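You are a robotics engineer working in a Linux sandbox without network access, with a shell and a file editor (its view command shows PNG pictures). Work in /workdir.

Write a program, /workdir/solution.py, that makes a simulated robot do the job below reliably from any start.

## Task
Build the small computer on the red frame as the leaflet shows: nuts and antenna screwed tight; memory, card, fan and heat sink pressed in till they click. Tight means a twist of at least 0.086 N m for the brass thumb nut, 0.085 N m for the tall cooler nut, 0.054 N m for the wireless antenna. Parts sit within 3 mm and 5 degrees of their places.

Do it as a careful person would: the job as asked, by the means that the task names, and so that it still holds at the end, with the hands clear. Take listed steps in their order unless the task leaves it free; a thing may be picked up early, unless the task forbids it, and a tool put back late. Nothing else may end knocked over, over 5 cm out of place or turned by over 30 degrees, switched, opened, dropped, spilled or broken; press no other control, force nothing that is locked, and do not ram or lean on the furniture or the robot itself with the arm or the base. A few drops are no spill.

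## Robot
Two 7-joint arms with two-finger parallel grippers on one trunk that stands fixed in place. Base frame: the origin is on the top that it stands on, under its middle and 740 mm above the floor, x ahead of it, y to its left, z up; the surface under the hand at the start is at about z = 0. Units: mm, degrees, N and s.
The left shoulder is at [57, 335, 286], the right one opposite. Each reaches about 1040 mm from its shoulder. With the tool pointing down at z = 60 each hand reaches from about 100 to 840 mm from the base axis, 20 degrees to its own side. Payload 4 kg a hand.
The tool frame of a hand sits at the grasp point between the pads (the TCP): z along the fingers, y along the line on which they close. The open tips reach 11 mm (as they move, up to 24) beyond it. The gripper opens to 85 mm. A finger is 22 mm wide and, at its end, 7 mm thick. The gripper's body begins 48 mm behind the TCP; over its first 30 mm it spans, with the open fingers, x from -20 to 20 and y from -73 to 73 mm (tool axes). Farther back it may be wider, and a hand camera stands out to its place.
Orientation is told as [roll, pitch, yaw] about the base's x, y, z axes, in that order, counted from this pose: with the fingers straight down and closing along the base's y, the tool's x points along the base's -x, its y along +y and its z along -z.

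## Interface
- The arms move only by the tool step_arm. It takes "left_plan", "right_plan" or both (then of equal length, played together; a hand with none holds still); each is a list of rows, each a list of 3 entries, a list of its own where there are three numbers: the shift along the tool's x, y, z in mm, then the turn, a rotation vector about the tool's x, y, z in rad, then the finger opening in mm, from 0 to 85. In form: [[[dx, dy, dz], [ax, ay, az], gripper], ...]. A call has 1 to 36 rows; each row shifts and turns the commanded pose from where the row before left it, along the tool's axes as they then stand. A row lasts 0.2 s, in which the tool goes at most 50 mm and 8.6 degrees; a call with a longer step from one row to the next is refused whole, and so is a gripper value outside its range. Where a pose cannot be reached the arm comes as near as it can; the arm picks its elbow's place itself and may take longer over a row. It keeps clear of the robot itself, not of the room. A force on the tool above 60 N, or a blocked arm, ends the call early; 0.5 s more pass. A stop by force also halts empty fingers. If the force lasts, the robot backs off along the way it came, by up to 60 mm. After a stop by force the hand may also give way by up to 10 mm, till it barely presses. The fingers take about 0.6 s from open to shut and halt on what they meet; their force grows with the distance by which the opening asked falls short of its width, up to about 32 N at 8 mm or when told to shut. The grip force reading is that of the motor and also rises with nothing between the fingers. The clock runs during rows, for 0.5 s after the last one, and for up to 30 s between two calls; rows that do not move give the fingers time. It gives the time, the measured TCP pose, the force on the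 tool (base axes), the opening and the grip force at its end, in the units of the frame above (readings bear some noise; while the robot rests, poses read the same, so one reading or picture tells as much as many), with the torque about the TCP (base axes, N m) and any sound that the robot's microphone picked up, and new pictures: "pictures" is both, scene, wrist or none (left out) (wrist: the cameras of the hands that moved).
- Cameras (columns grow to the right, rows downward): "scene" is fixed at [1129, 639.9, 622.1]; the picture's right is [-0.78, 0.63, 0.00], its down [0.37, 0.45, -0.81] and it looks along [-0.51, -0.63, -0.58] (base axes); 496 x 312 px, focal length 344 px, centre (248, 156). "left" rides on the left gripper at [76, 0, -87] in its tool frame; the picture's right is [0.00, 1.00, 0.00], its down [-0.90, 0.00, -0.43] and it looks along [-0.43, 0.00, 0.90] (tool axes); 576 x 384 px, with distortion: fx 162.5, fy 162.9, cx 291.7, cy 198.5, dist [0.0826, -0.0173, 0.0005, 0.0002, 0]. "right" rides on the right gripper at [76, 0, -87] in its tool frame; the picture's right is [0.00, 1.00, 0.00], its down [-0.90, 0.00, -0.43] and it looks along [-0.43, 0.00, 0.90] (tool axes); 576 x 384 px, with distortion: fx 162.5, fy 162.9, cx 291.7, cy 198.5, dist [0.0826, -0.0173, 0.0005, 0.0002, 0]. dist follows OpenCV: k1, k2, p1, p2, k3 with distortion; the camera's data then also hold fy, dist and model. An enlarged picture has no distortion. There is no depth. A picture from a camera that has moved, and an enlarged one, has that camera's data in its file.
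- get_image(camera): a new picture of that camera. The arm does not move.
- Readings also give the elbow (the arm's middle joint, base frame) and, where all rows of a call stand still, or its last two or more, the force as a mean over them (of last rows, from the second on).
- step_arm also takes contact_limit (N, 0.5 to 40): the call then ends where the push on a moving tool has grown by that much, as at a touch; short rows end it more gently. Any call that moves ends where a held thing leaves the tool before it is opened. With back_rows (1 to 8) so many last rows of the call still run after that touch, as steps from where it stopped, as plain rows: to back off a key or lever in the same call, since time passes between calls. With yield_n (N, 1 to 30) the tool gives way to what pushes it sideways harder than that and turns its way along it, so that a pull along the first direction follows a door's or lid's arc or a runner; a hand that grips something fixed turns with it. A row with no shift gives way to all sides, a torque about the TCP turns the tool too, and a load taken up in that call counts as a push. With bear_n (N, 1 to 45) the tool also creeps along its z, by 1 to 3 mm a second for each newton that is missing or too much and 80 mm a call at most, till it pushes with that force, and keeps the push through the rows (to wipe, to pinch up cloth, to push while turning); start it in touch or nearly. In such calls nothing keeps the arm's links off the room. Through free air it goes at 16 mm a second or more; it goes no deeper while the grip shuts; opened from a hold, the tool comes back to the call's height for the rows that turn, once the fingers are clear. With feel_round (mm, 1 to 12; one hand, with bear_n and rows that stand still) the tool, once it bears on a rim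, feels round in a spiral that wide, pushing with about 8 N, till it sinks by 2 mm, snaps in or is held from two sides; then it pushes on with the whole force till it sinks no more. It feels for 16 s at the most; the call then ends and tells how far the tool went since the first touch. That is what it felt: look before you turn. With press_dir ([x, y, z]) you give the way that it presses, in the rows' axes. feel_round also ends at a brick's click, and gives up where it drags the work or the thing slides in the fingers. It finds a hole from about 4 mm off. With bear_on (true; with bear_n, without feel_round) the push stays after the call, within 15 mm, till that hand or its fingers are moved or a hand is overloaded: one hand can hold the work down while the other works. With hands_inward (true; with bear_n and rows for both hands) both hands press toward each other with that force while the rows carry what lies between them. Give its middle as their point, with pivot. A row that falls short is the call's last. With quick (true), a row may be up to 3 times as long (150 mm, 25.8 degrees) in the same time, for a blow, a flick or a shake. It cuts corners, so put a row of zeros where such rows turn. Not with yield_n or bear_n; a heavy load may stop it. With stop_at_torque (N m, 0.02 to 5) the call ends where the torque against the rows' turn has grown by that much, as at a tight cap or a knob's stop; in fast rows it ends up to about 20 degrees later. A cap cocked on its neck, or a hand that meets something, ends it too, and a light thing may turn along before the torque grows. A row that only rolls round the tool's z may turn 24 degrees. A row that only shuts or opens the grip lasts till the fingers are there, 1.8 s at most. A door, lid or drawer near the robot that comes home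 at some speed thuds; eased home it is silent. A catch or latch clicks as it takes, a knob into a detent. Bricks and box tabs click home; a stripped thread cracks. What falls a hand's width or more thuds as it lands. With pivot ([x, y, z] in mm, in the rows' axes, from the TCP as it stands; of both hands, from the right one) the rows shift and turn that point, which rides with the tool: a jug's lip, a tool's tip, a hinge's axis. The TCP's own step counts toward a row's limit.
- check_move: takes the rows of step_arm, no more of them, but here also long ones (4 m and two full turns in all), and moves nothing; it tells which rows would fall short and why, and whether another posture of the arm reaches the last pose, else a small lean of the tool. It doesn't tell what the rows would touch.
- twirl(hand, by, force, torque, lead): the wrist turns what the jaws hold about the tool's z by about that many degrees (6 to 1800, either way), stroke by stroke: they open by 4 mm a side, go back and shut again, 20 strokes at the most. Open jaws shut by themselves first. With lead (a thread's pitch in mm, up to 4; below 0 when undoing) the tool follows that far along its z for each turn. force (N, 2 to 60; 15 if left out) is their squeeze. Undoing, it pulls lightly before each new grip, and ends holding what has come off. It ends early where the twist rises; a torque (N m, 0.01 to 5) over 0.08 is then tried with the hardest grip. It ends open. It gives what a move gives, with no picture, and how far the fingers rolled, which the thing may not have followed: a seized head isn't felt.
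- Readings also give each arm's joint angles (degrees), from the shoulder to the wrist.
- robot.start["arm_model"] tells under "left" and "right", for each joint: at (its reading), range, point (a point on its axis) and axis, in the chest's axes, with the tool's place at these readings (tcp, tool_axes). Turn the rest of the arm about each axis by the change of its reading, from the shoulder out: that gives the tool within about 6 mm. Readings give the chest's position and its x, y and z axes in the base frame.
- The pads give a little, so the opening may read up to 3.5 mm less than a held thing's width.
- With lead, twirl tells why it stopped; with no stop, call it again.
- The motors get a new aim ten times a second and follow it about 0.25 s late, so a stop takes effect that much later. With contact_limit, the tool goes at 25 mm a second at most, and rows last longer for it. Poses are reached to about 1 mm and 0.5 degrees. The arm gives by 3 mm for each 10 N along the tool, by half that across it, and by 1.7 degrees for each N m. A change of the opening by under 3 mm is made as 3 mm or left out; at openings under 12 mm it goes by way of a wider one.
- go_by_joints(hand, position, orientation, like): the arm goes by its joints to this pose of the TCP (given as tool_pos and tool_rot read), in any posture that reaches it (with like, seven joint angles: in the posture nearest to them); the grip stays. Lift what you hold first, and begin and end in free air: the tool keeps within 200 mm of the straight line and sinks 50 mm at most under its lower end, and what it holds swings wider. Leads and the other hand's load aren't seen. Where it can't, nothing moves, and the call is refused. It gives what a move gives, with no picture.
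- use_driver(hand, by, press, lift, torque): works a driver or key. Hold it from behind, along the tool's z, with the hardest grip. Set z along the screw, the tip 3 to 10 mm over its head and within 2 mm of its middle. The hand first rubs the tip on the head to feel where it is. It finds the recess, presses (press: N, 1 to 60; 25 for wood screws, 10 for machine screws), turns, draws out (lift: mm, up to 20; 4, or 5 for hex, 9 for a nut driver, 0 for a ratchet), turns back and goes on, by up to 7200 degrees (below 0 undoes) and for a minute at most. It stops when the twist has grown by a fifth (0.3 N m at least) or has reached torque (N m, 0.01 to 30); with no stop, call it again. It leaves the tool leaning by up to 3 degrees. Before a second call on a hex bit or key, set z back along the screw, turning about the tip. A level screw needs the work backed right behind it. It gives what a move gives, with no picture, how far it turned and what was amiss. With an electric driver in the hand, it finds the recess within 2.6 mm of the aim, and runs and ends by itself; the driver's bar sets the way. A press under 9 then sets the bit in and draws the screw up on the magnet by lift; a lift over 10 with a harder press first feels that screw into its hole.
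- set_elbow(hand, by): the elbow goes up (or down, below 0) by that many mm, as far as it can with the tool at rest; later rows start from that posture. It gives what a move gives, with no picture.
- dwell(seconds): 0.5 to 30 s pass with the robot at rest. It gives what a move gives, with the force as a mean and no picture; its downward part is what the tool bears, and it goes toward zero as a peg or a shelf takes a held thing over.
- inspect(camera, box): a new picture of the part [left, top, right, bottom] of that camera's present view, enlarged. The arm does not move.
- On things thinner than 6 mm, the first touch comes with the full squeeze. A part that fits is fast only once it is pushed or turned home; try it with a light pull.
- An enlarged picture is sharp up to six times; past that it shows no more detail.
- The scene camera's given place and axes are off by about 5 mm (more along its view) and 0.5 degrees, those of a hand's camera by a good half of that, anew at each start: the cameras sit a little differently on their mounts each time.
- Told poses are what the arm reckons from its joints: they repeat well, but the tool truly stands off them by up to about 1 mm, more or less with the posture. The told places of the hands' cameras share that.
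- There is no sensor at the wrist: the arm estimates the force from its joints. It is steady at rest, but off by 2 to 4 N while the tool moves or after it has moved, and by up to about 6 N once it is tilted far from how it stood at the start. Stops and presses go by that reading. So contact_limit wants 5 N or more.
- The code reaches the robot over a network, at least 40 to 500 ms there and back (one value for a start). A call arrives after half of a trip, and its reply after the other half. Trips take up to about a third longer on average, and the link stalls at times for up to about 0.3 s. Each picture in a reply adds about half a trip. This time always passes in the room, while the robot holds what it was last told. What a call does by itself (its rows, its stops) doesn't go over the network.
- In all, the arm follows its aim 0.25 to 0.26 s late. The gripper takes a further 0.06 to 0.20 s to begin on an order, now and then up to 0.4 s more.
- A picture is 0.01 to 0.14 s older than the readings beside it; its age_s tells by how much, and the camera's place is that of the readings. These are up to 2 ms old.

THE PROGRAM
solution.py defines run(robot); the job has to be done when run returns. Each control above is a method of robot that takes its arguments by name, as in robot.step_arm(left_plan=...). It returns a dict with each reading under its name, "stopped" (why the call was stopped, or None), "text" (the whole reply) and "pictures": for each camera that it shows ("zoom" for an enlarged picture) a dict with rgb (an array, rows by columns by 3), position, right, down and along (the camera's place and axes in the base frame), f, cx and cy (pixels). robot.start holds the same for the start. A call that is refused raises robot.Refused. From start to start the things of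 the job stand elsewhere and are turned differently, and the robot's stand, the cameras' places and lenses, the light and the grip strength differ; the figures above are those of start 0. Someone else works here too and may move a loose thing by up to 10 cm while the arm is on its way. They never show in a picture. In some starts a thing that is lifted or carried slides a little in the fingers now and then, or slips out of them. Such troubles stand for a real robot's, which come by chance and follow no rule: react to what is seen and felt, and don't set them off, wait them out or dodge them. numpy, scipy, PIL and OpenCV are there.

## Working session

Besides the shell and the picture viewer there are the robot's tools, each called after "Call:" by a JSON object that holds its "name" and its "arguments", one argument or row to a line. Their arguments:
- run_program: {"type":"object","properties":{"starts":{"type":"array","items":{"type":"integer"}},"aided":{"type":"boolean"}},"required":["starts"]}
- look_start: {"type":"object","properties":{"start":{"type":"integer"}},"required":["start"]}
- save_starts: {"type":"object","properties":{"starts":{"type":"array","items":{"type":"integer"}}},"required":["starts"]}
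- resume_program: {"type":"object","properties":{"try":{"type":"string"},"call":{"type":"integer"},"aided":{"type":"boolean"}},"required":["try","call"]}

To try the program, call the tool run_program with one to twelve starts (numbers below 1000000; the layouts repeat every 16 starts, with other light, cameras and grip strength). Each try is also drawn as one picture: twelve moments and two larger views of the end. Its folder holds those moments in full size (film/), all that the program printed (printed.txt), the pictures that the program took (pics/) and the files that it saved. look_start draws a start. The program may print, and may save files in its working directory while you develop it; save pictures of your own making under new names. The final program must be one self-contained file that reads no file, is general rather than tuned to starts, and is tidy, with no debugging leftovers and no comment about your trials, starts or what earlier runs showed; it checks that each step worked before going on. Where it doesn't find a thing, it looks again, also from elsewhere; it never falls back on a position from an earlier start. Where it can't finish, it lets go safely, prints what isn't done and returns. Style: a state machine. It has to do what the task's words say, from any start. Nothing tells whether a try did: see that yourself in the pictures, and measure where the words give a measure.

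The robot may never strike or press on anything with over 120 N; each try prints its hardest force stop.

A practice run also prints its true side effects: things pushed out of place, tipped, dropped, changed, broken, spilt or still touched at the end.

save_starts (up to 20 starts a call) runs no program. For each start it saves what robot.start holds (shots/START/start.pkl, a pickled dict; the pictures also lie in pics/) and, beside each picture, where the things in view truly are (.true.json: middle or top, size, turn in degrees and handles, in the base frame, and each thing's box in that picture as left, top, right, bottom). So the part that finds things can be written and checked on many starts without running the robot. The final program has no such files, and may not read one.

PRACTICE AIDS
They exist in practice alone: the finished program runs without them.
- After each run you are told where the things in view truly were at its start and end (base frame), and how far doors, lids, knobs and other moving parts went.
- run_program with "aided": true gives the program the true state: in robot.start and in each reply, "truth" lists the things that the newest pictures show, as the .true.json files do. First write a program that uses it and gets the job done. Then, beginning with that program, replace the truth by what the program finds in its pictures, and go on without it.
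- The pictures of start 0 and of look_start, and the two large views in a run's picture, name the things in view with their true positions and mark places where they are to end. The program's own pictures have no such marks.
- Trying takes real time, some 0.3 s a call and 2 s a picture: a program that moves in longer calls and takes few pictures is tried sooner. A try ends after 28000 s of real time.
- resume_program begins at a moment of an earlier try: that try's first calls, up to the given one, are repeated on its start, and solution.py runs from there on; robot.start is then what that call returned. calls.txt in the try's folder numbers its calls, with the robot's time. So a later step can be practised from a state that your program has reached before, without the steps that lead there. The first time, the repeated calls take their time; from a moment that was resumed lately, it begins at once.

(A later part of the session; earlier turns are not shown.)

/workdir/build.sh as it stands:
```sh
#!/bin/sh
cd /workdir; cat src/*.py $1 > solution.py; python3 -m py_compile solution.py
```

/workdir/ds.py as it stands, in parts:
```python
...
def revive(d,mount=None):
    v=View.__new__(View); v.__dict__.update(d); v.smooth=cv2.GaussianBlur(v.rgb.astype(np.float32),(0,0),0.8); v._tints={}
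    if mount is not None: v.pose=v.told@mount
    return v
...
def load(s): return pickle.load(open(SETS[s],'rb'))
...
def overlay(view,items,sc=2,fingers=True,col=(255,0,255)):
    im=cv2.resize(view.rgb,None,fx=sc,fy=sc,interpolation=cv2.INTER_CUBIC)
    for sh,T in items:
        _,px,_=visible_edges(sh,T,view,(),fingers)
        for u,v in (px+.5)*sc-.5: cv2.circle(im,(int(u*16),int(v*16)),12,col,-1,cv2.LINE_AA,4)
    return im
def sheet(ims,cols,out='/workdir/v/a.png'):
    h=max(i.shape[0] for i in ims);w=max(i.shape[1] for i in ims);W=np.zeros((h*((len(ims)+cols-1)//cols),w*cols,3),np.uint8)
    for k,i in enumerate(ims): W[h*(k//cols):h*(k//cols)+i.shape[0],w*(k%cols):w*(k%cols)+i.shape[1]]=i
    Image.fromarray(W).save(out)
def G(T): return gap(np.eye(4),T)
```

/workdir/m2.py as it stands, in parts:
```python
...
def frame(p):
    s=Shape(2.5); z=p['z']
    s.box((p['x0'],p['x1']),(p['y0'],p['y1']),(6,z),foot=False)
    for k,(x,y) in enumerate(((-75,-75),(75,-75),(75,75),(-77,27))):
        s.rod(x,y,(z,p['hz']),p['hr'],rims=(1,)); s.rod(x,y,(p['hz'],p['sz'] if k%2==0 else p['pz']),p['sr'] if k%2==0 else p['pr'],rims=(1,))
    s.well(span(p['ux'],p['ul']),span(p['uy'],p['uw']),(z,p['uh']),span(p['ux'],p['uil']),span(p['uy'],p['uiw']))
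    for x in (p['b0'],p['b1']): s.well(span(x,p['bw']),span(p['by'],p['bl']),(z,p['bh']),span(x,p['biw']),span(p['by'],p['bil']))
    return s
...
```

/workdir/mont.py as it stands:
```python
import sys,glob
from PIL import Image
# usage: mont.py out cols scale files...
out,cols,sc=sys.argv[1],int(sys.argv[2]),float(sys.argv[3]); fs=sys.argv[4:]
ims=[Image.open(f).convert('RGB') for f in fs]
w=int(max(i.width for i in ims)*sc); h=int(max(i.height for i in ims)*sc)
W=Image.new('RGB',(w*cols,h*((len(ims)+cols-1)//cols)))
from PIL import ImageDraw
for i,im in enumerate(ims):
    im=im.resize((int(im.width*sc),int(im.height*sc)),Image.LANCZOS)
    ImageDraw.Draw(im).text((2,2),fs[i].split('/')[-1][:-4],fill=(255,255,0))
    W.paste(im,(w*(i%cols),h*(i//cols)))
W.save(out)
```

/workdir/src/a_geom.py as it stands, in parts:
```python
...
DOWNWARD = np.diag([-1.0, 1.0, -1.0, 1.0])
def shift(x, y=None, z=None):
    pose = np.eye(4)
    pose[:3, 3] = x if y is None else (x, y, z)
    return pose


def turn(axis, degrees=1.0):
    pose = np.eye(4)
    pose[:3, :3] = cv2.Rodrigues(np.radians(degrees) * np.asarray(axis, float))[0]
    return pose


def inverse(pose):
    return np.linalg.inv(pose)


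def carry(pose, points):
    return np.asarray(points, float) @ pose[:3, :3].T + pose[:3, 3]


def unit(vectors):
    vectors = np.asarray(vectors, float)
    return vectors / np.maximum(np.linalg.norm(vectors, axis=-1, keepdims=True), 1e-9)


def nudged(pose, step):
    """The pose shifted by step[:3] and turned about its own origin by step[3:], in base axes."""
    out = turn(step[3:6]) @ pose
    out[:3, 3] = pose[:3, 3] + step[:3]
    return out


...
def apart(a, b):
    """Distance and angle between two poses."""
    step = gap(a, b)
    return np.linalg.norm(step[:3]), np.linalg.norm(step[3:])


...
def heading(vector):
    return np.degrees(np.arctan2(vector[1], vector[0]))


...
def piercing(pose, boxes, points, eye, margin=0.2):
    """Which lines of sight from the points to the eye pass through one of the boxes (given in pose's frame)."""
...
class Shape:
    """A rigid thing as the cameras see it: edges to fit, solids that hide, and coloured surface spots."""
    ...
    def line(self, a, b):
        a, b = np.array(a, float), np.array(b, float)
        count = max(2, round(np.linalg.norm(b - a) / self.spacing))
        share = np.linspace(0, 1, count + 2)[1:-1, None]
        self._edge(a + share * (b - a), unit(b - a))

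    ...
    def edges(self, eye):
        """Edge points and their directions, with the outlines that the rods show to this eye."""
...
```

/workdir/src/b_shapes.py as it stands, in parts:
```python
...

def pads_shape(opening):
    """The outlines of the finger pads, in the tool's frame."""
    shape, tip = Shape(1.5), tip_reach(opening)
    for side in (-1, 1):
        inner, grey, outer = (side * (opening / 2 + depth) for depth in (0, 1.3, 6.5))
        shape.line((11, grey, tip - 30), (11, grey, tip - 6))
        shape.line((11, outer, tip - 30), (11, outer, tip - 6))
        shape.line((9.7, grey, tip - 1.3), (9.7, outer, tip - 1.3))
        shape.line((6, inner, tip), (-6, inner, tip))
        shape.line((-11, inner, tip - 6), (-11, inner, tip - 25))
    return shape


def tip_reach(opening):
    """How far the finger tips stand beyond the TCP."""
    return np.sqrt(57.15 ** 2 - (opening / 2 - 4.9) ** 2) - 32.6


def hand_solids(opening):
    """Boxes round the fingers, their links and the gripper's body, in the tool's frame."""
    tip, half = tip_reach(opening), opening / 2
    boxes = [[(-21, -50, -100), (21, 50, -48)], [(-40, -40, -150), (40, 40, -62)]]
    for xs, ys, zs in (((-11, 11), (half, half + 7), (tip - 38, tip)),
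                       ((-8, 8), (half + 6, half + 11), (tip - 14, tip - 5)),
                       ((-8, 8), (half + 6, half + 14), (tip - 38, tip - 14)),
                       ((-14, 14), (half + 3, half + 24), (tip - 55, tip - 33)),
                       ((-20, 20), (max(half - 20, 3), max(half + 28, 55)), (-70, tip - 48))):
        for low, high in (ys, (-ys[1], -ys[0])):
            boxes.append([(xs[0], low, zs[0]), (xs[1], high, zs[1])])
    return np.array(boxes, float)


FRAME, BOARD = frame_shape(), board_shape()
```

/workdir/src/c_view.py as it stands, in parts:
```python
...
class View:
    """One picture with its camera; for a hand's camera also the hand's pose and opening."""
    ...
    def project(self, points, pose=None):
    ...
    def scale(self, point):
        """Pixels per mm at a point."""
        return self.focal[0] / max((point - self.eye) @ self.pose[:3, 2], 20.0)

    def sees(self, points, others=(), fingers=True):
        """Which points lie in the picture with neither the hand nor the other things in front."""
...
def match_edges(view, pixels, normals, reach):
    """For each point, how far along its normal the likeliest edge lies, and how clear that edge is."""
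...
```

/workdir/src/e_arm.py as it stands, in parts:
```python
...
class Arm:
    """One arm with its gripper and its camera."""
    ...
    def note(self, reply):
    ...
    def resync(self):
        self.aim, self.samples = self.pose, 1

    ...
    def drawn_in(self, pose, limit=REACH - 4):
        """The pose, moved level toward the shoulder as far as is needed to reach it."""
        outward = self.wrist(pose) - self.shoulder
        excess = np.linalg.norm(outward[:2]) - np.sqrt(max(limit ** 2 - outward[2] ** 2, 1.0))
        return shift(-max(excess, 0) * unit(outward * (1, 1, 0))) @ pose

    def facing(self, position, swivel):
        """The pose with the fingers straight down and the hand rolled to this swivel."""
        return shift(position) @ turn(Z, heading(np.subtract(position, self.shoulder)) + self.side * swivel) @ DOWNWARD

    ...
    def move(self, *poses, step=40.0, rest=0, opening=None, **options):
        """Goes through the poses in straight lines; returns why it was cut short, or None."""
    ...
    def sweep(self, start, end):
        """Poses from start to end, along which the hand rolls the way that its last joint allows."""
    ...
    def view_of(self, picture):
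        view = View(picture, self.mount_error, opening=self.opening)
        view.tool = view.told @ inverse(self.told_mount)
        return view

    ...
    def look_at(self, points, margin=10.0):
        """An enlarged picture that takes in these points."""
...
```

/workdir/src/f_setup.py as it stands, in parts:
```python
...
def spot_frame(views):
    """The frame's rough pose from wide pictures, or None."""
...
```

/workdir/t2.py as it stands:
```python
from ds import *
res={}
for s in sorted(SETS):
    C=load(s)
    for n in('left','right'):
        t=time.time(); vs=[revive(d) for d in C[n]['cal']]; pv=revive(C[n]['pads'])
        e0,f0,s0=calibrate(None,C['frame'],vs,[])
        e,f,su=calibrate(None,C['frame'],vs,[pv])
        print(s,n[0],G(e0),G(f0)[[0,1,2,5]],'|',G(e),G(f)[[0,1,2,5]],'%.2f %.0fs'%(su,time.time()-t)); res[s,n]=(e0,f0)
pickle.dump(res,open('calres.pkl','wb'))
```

View /workdir/v/a.png

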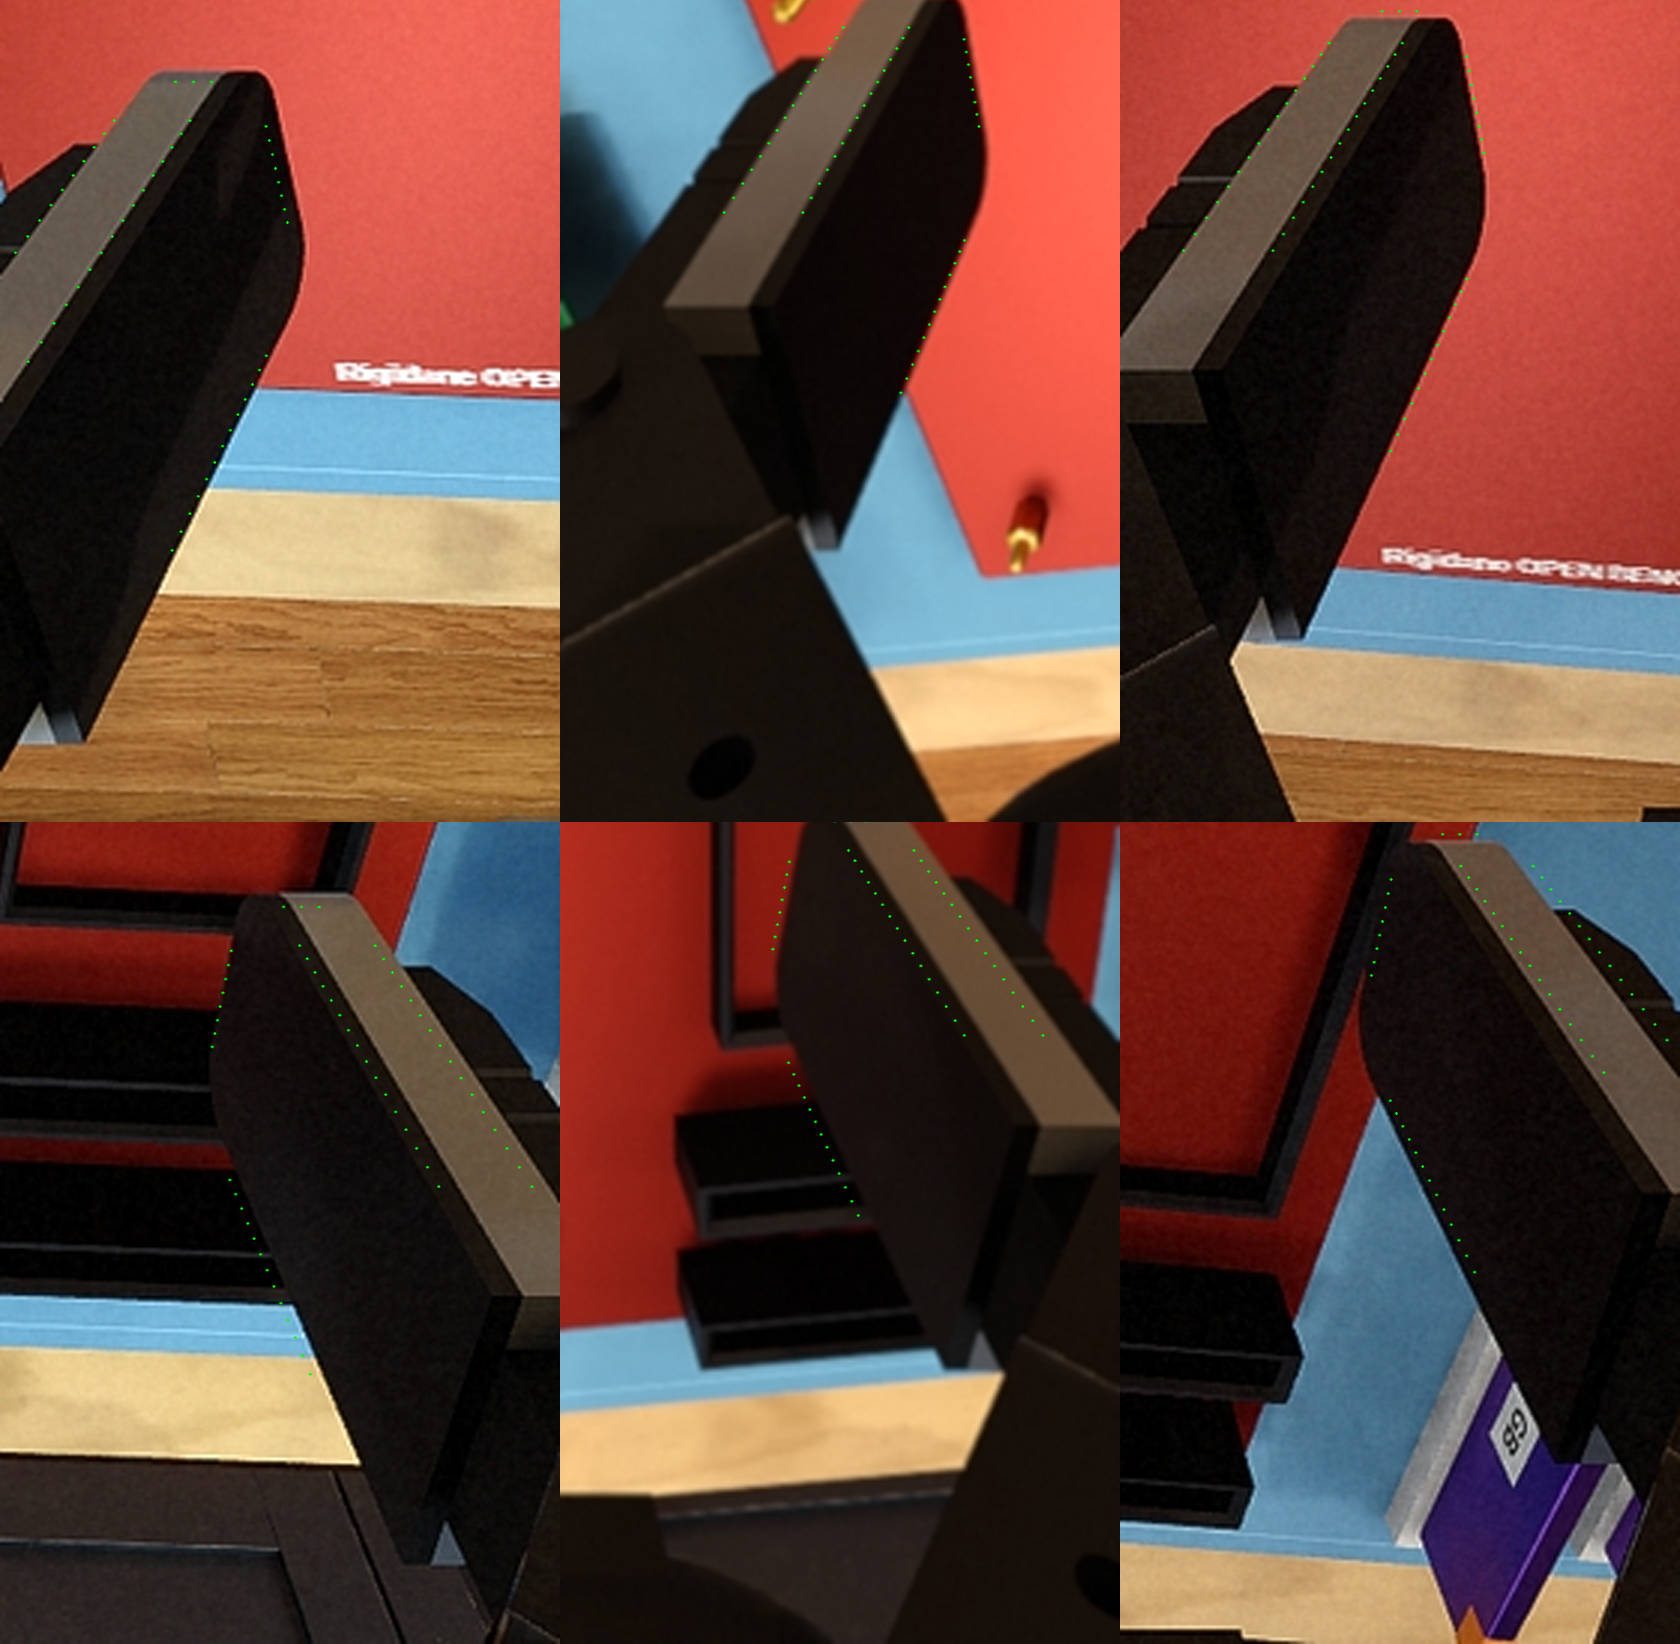

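```bash
cd /workdir && cat >> ds.py <<'E'
def joint_measure(build,par,free,groups,sigT,reaches=(1.5,1.2,1,.8,.6,.5,.4,.4),fingers=True,sigp=1.5,quiet=False):
    """groups: list of (T,[views]) or (T,[views],others); shared shape parameters"""
    par=dict(par); Ts=[g[0] for g in groups]; n=len(free); N=n+6*len(groups)
    sig=np.array([sigp]*n+list(sigT)*len(groups),float); acc=np.zeros(N)
    for reach in reaches:
        sh=build(par); alt=[build({**par,k:par[k]+1e-3}) for k in free]; J=[];M=[];W=[];L=[]
        for gi,g in enumerate(groups):
            T=Ts[gi]
            for v in g[1]:
                eye=carry(inverse(T),v.eye); P,Tn=sh.edges(eye); pl=carry(T,P)
                keep=v.sees(pl,g[2] if len(g)>2 else (),fingers)&~piercing(T,sh.solids,pl,v.eye)
                if keep.sum()<4: continue
                px=v.project(pl[keep]); al=unit(v.project(carry(T,P[keep]+.1*Tn[keep]))-px); nn=al[:,::-1]*(1,-1)
                lim=max(1.5,reach*v.scale(pl[keep].mean(0))); m,w=match_edges(v,px,nn,lim)
                j=np.zeros((keep.sum(),N))
                for a in range(6): j[:,n+6*gi+a]=((v.project(carry(nudged(T,np.eye(6)[a]*1e-3),P[keep]))-px)*nn).sum(1)/1e-3
                for a,s in enumerate(alt):
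                    Q=s.edges(eye)[0]
                    if len(Q)==len(P): j[:,a]=((v.project(carry(T,Q[keep]))-px)*nn).sum(1)/1e-3
                J.append(j);M.append(m);W.append(w**2);L.append(np.full(len(m),lim))
        J,M,W,L=map(np.concatenate,(J,M,W,L)); st=np.zeros(N); pr=acc.copy(); pr[:n]=0
        for _ in range(6):
            tr=.3*W/(1+((M-J@st)/(.4*L))**2)**2
            st=np.linalg.solve(J.T@(J*tr[:,None])+np.diag(sig**-2),J.T@(tr*M)-pr/sig**2)
        acc+=st
        for k,d in zip(free,st): par[k]+=d
        Ts=[nudged(T,st[n+6*i:n+6*i+6]) for i,T in enumerate(Ts)]
    if not quiet: print('support %.2f'%np.mean((abs(M)<.8*L)&(W>.15)),{k:round(float(par[k]),2) for k in free})
    return par,Ts
E
cat > t3.py <<'E'
from ds import *
res=pickle.load(open('calres.pkl','rb')); groups=[]
for (s,n),(e,f) in res.items():
    v=revive(load(s)[n]['pads'],e); back=inverse(v.tool); v.pose=back@v.pose; v.tool=np.eye(4); groups.append((np.eye(4),[v])); op=v.opening
def build(p):
    sh=Shape(1.5); tip=p['tip']; 
    for side in(-1,1):
        i,g,o=(side*(p['h']+d) for d in (0,p['g'],p['t']))
        for y in(g,o): sh.line((p['x'],y,p['r']+1),(p['x'],y,p['r']+30))
        sh.spacing=.7
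        sh.line((p['x'],g,p['r']),(p['x'],o,p['r']))
        sh.line((p['x']-1.3,g,p['c']),(p['x']-1.3,o,p['c']))
        sh.spacing=1.5
        sh.line((6,i,tip),(-6,i,tip)); sh.line((p['x']-22,i,-15),(p['x']-22,i,4))
    return sh
par=dict(tip=10.5,h=42.6,g=1.3,t=6.5,x=11,r=-27,c=9.3)
par,Ts=joint_measure(build,par,['tip','h','g','t','r','c'],groups,[1.5,1.5,1.5,.15,.15,.15],reaches=(2.5,2,1.5,1.2,1,.7,.5,.4,.3,.3),fingers=False)
A=np.array([G(T) for T in Ts]); print(A[:,:3].T, A.mean(0),A.std(0),op)
ims=[]
for k in (1,6,13):
    im=overlay(groups[k][1][0],[(build(par),Ts[k])],2,False,(0,255,0)); ims+=[im[160:,:400],im[160:,-400:]]
sheet([ims[i] for i in (0,2,4,1,3,5)],3)
E
python3 t3.py
```

```text
support 0.97 {'tip': 11.53, 'h': 42.75, 'g': 1.5, 't': 6.6, 'r': -25.96, 'c': 9.89}
[[-0.07  0.55  0.31 -0.33 -0.62 -0.12 -0.15  0.58  0.2   0.64 -0.92  0.03  0.55  0.03 -0.21 -0.22  0.39  0.2  -0.02 -1.27  0.28  0.07]
 [-0.22  0.51  0.5  -0.36 -0.27  0.54 -0.27  0.15 -0.01  0.78 -0.5  -0.72  0.2  -0.59  0.33 -0.74 -0.44  0.52  0.11  0.29  0.05 -0.64]
 [-0.78 -1.02  0.5   0.33  0.    1.91 -0.79  0.21  0.67  0.15 -0.33  0.05  0.41  1.22 -1.09 -0.2   0.5   0.32 -1.32 -0.04 -0.7   0.01]] [-0.   -0.04 -0.   -0.02 -0.01  0.01] [0.47 0.45 0.75 0.04 0.01 0.05] 85.1
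```

View /workdir/v/a.png

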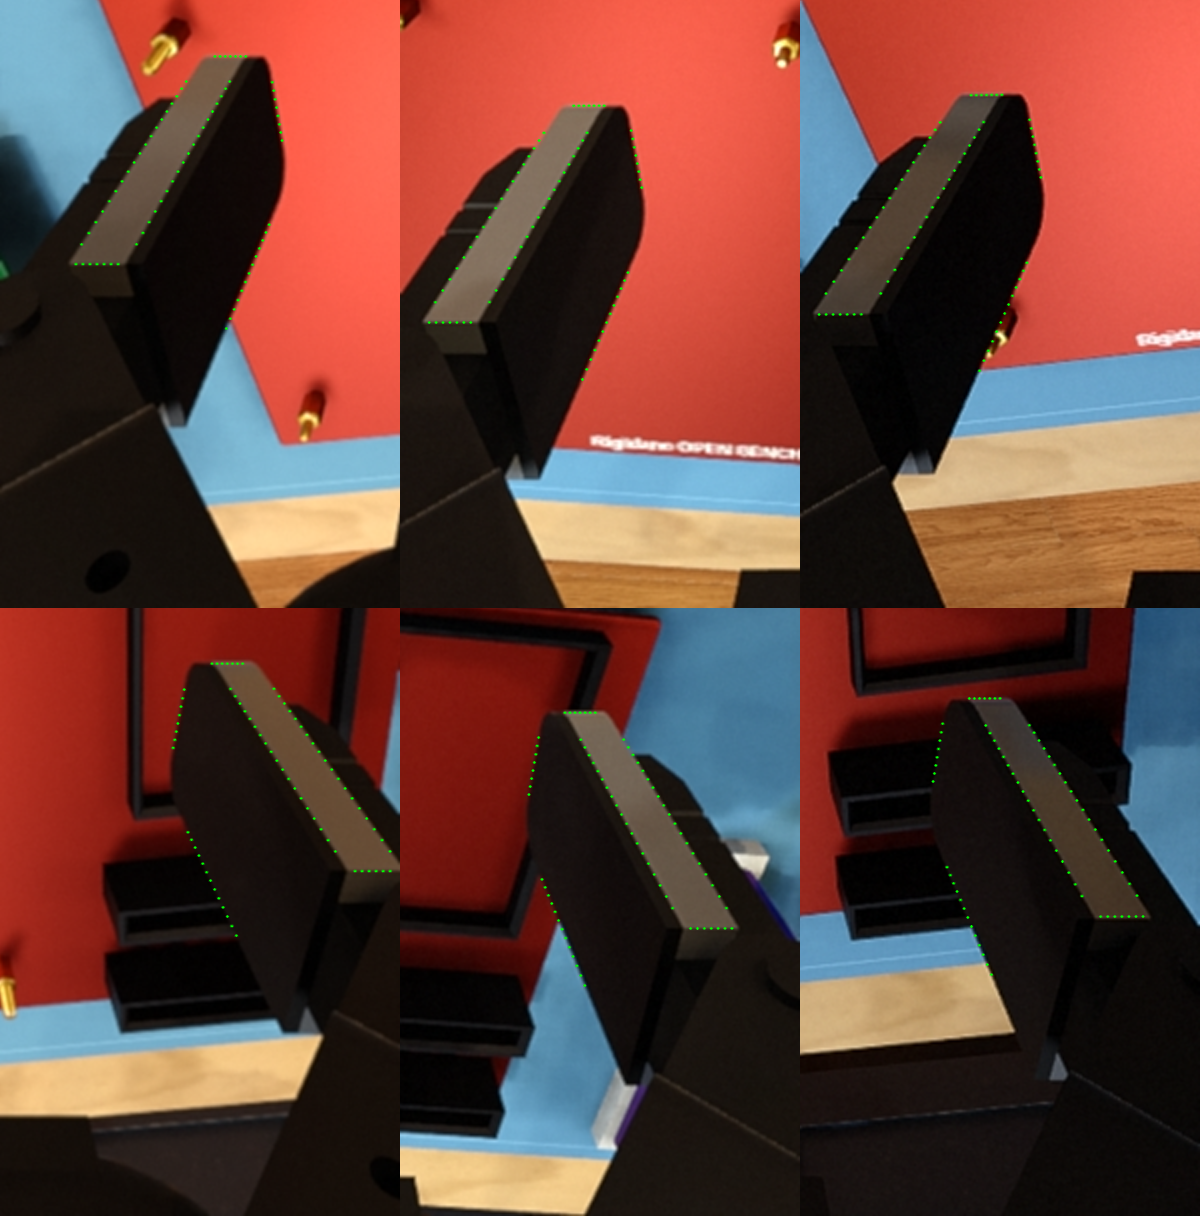

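```bash
cd /workdir && python3 - <<'E'
s=open('src/b_shapes.py').read()
a=s.index("def pads_shape"); b=s.index("def hand_solids")
s=s[:a]+'''def pads_shape(opening):
    """The outlines of the finger pads, in the tool's frame."""
    shape, tip = Shape(1.0), tip_reach(opening)
    for side in (-1, 1):
        inner, grey, outer = (side * (opening / 2 + depth) for depth in (0.2, 1.7, 6.8))
        shape.line((11, grey, tip - 36), (11, grey, tip - 7))
        shape.line((11, outer, tip - 36), (11, outer, tip - 7))
        shape.line((11, grey, tip - 37.5), (11, outer, tip - 37.5))
        shape.line((9.7, grey, tip - 1.65), (9.7, outer, tip - 1.65))
        shape.line((6, inner, tip), (-6, inner, tip))
        shape.line((-11, inner, tip - 7), (-11, inner, tip - 26))
    return shape


def tip_reach(opening):
    """How far the finger tips stand beyond the TCP."""
    return np.sqrt(57.15 ** 2 - (opening / 2 - 4.9) ** 2) - 31.6


'''+s[b:]
open('src/b_shapes.py','w').write(s)
E
python3 t2.py | cut -d'|' -f2 | paste - - ; python3 - <<'E'
import pickle
D=pickle.load(open('/workdir/runs/008_start4/D.pkl','rb'))
print([(i,d[0],d[1][0]) for i,d in enumerate(D)])
E
ls runs/005_start0/pics/*.png runs/006_start0/pics/*.png | wc -l
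```

```text
 [ 2.72 -1.85  2.39 -0.28  0.26 -0.54] [684.62 -64.94  -0.31   0.09] 0.76 6s	 [-3.42  2.53 -5.43 -0.11  0.19  0.04] [683.74 -64.75  -0.59   0.03] 0.81 6s
 [-0.64  2.16  2.58 -0.06 -0.01 -0.21] [635.21 -14.46   0.93   0.09] 0.82 5s	 [-0.5   1.58 -2.85 -0.28 -0.22 -0.12] [635.66 -16.22   0.8   -0.3 ] 0.84 6s
 [-1.3  -2.05  3.82 -0.09  0.39 -0.14] [ 637.05 -113.88    0.09    0.33] 0.78 5s	 [-1.1   0.11 -1.53  0.16 -0.08  0.39] [ 636.11 -115.08    1.8    -0.05] 0.82 5s
 [ 1.45 -3.3  -7.34  0.01  0.21 -0.05] [684.84 -65.04  -0.51   0.09] 0.77 5s	 [-0.77  1.06 -5.15 -0.11 -0.15  0.1 ] [684.28 -65.46   0.51  -0.22] 0.82 6s
 [ 1.45 -2.41 -0.09  0.06  0.02 -0.12] [ 634.73 -114.28    0.91    0.17] 0.84 6s	 [ 1.14 -0.43  2.38  0.08  0.08  0.15] [ 634.14 -113.94    0.5    -0.05] 0.84 6s
 [-2.07  1.62  4.28 -0.21  0.23 -0.26] [685.02 -64.48  -0.27   0.27] 0.77 5s	 [ 0.98  3.22 -4.59  0.08 -0.38  0.44] [684.41 -65.37   0.09  -0.06] 0.85 5s
 [ 0.07  0.08  4.61 -0.01  0.02  0.19] [ 583.53 -115.83    0.79    0.07] 0.82 5s	 [ 2.75 -1.55 -5.28 -0.05 -0.27  0.4 ] [ 585.79 -115.22    1.37   -0.27] 0.82 6s
 [-2.95  0.56 -1.33 -0.18  0.28 -0.21] [685.54 -63.52  -0.84   0.39] 0.77 5s	 [ 1.32 -0.11 -0.51 -0.05 -0.27  0.26] [685.44 -64.71  -0.09  -0.07] 0.81 5s
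 [-0.26 -0.49  1.95 -0.11 -0.39  0.51] [534.91 -15.56   0.67  -0.1 ] 0.82 5s	 [ 1.67 -1.32  8.13 -0.14  0.31 -0.04] [535.09 -14.26   0.59   0.15] 0.82 5s
 [-0.99  1.84 -1.16  0.13  0.46 -0.1 ] [685.2  -62.37  -1.03   0.38] 0.80 6s	 [ 1.11 -1.75 -2.75 -0.39  0.05 -0.1 ] [686.44 -63.53   0.16  -0.06] 0.78 5s
 [ 1.83 -1.61  1.75 -0.28 -0.07 -0.29] [683.88 -64.77  -0.51   0.1 ] 0.78 5s	 [-0.82  0.98 -5.79 -0.08 -0.68 -0.04] [683.9  -66.9    0.07  -0.04] 0.83 5s
[(0, 'board', 'r'), (1, 'board', 'r'), (2, 'boardz', 'r'), (3, 'boardz', 'r'), (4, 'boardz', 'r'), (5, 'boardz', 'r'), (6, 'board', 'r'), (7, 'board', 'r'), (8, 'boardz', 'r'), (9, 'boardz', 'r'), (10, 'boardz', 'r'), (11, 'boardz', 'r'), (12, 'board', 'r'), (13, 'board', 'r'), (14, 'boardz', 'r'), (15, 'boardz', 'r'), (16, 'boardz', 'r'), (17, 'boardz', 'r'), (18, 'cooler', 'r'), (19, 'cooler', 'r'), (20, 'cooler', 'r'), (21, 'card', 'r'), (22, 'card', 'r'), (23, 'holder', 'r'), (24, 'frame', 'r'), (25, 'post', 'r'), (26, 'post', 'r'), (27, 'post', 'r'), (28, 'post', 'r'), (29, 'frame', 'r'), (30, 'post', 'r'), (31, 'post', 'r'), (32, 'post', 'r'), (33, 'post', 'r'), (34, 'frame', 'r'), (35, 'post', 'r'), (36, 'post', 'r'), (37, 'post', 'r'), (38, 'post', 'r'), (39, 'frame', 'l'), (40, 'bay', 'l'), (41, 'psurim', 'l'), (42, 'frame', 'l'), (43, 'bay', 'l'), (44, 'psurim', 'l'), (45, 'frame', 'l'), (46, 'bay', 'l'), (47, 'psurim', 'l'), (48, 'mem', 'l'), (49, 'cpu', 'l'), (50, 'psu', 'l'), (51, 'mem', 'l'), (52, 'cpu', 'l'), (53, 'psu', 'l'), (54, 'mem', 'l'), (55, 'cpu', 'l'), (56, 'psu', 'l'), (57, 'tall', 'l'), (58, 'ant', 'l'), (59, 'drive', 'l'), (60, 'tall', 'l'), (61, 'ant', 'l'), (62, 'drive', 'l'), (63, 'grip', 'r'), (64, 'grip', 'r'), (65, 'grip', 'r'), (66, 'grip', 'r'), (67, 'grip', 'r'), (68, 'grip', 'r')]
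54
```

```bash
cd /workdir && python3 - <<'E'
from ds import *
D=pickle.load(open('/workdir/runs/008_start4/D.pkl','rb'))
sheet([cv2.resize(D[i][3]['rgb'],None,fx=.8,fy=.8,interpolation=cv2.INTER_AREA) for i in (18,19,20,21,22,23,48,51,49,52,50,53,57,60,58,61,59,62,3,9)],4)
E
```

```text
(no output)
```

View /workdir/v/a.png

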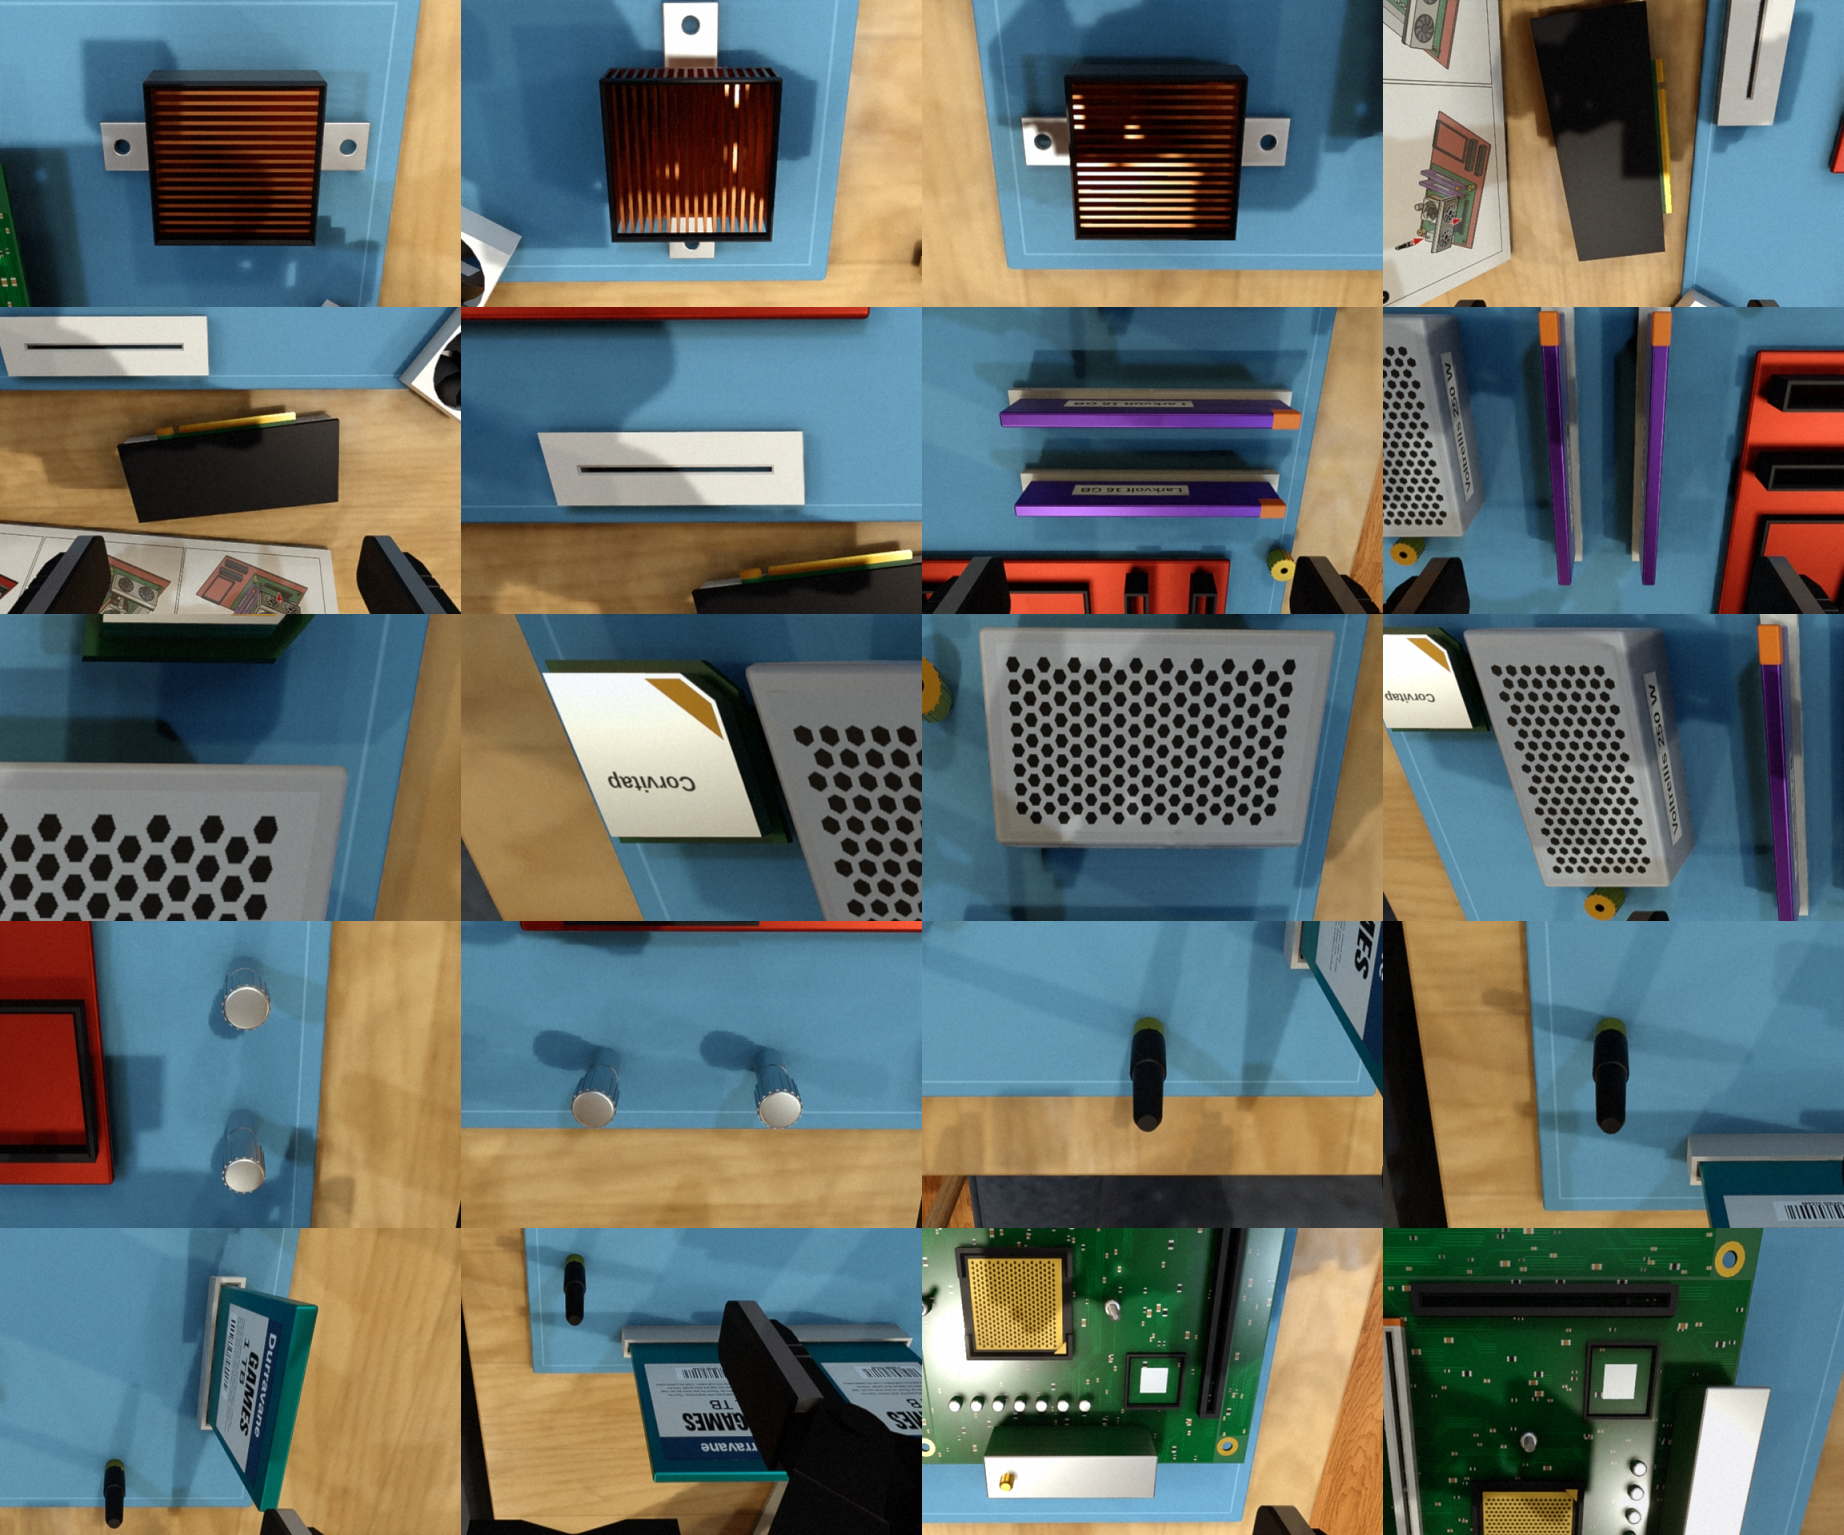

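```bash
cd /workdir && python3 mont.py v/a.png 8 0.4 $(ls runs/005_start0/pics/*zoom.png runs/006_start0/pics/*zoom.png)
```

```text
(no output)
```

View /workdir/v/a.png

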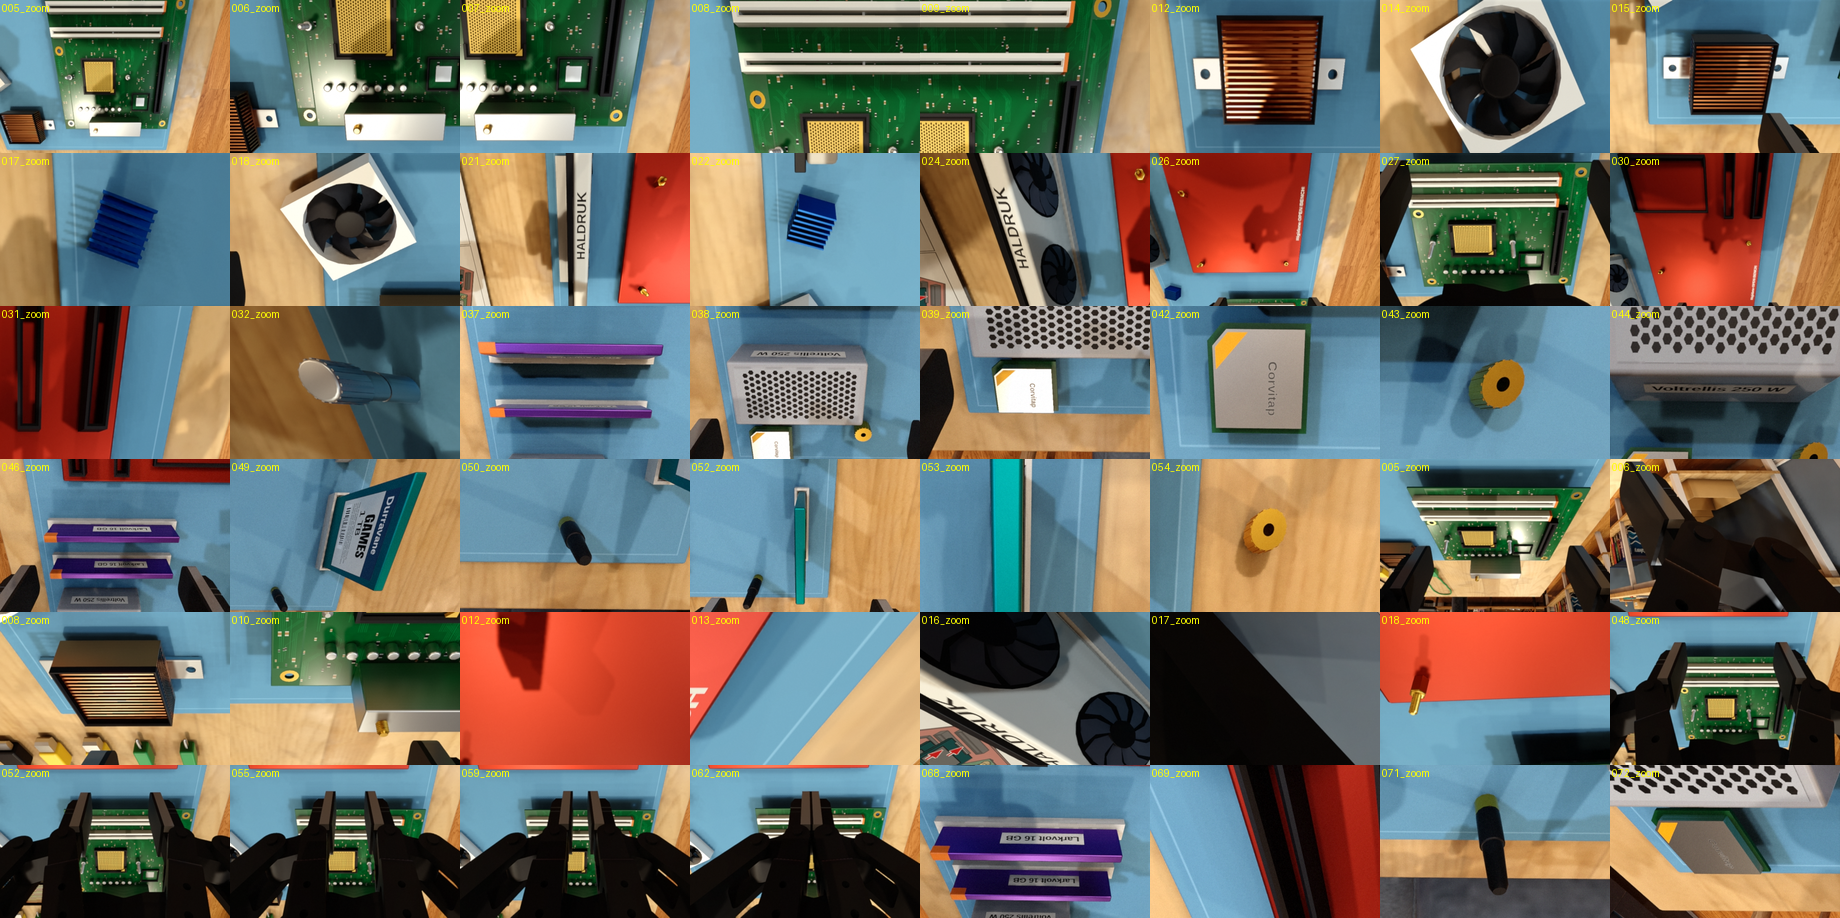

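```bash
cd /workdir && cat > t_close.py <<'E'


def run(robot):
    import pickle,glob,json
    arms={n:Arm(robot,n) for n in('left','right')}
    pics=robot.start['pictures']
    views=[View(pics['scene'])]+[a.view_of(pics[n]) for n,a in arms.items()]
    frame=spot_frame(views); out={'truth':{}, 'frame':frame,'close':[],'log':[]}
    mid=carry(frame,FRAME.middle)
    def keep(v): v.smooth=None; v._tints={}; return dict(v.__dict__)
    def tr(r):
        for t in r['truth'] if isinstance(r.get('truth'),list) else r.get('truth',{}).get('things',[]): out['truth'][(t['name'],tuple(t['centre']))]=t
    def go(a,g,**k):
        a.go(*a.sweep(a.aim,g),**k); out['log'].append((a.name,a.pose,a.joints))
    tr(robot.start)
    for n,a in arms.items():
        g=a.facing([450,a.side*400,320],90)
        like=[-a.side*heading(g[:3,3]-a.shoulder),10,0,90,0,80,90]
        try:
            r=robot.go_by_joints(hand=n,position=g[:3,3].tolist(),orientation=Rotation.from_matrix(g[:3,:3]@DOWNWARD[:3,:3]).as_euler('xyz',degrees=True).tolist(),like=like)
            a.note(r); a.resync(); print(n,r['time'],a.joints,apart(a.pose,g))
        except robot.Refused as e: print('refused',e)
    for n,a in arms.items():
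        out[n]=o={'cal':[],'sv':[]}
        way=unit((mid-a.shoulder)*(1,1,0)); dist=np.linalg.norm((mid-a.shoulder)[:2]); across=np.cross(Z,way)*a.side
        base=mid-way*max(dist-640,0)
        for sw,z,off,back in ((90,210,30,0),(180,170,0,40),(260,140,-10,10),(40,150,-50,50)):
            go(a,a.drawn_in(a.facing([*(base+across*off-way*back)[:2],z],sw),715),rest=3)
            o['cal'].append(keep(a.look_at(carry(frame,FRAME.corners))))
        o['pads']=keep(a.look_at(carry(a.pose,pads_shape(a.opening).points),5))
        o['grips']=[]
        for w in (50,16,0,85):
            a.move(a.aim,opening=w,rest=4)
            o['grips'].append(keep(a.look_at(carry(a.pose,pads_shape(a.opening).points),5)))
        for y in (70,240,410):
            p=carry(frame,[-50,50+a.side*y,230]); 
            go(a,a.drawn_in(shift(p)@turn(Z,90*a.side)@DOWNWARD@shift(-55,0,0),715))
            r=robot.inspect(camera=n,box=[125,0,455,220]); tr(r)
            o['sv'].append(keep(a.view_of(r['pictures']['zoom'])))
        o['told_mount']=a.told_mount
        sw=[70,190]
        for t in sorted([t for t in out['truth'].values() if (t['centre'][1]>mid[1])==(a.side>0) and 'plug' not in t['name'] and t['centre'][1]>-470],key=lambda t:-abs(t['centre'][1])):
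            c=np.array(t['centre']); rad=np.linalg.norm(t['size'])/2
            for s in sw:
                p=np.array([max(c[0],frame[0,3]-190),c[1],140+(rad>60)*25])
                go(a,a.drawn_in(a.facing(p,s),715),rest=2)
                out['close'].append((n,t,keep(a.look_at(c+rad*.8*np.vstack([np.eye(3),-np.eye(3)]),6))))
            sw=sw[::-1]
        go(a,a.facing([450,a.side*400,320],90))
    pickle.dump(out,open('C.pkl','wb'))
E
./build.sh t_close.py
```

```text
(no output)
```

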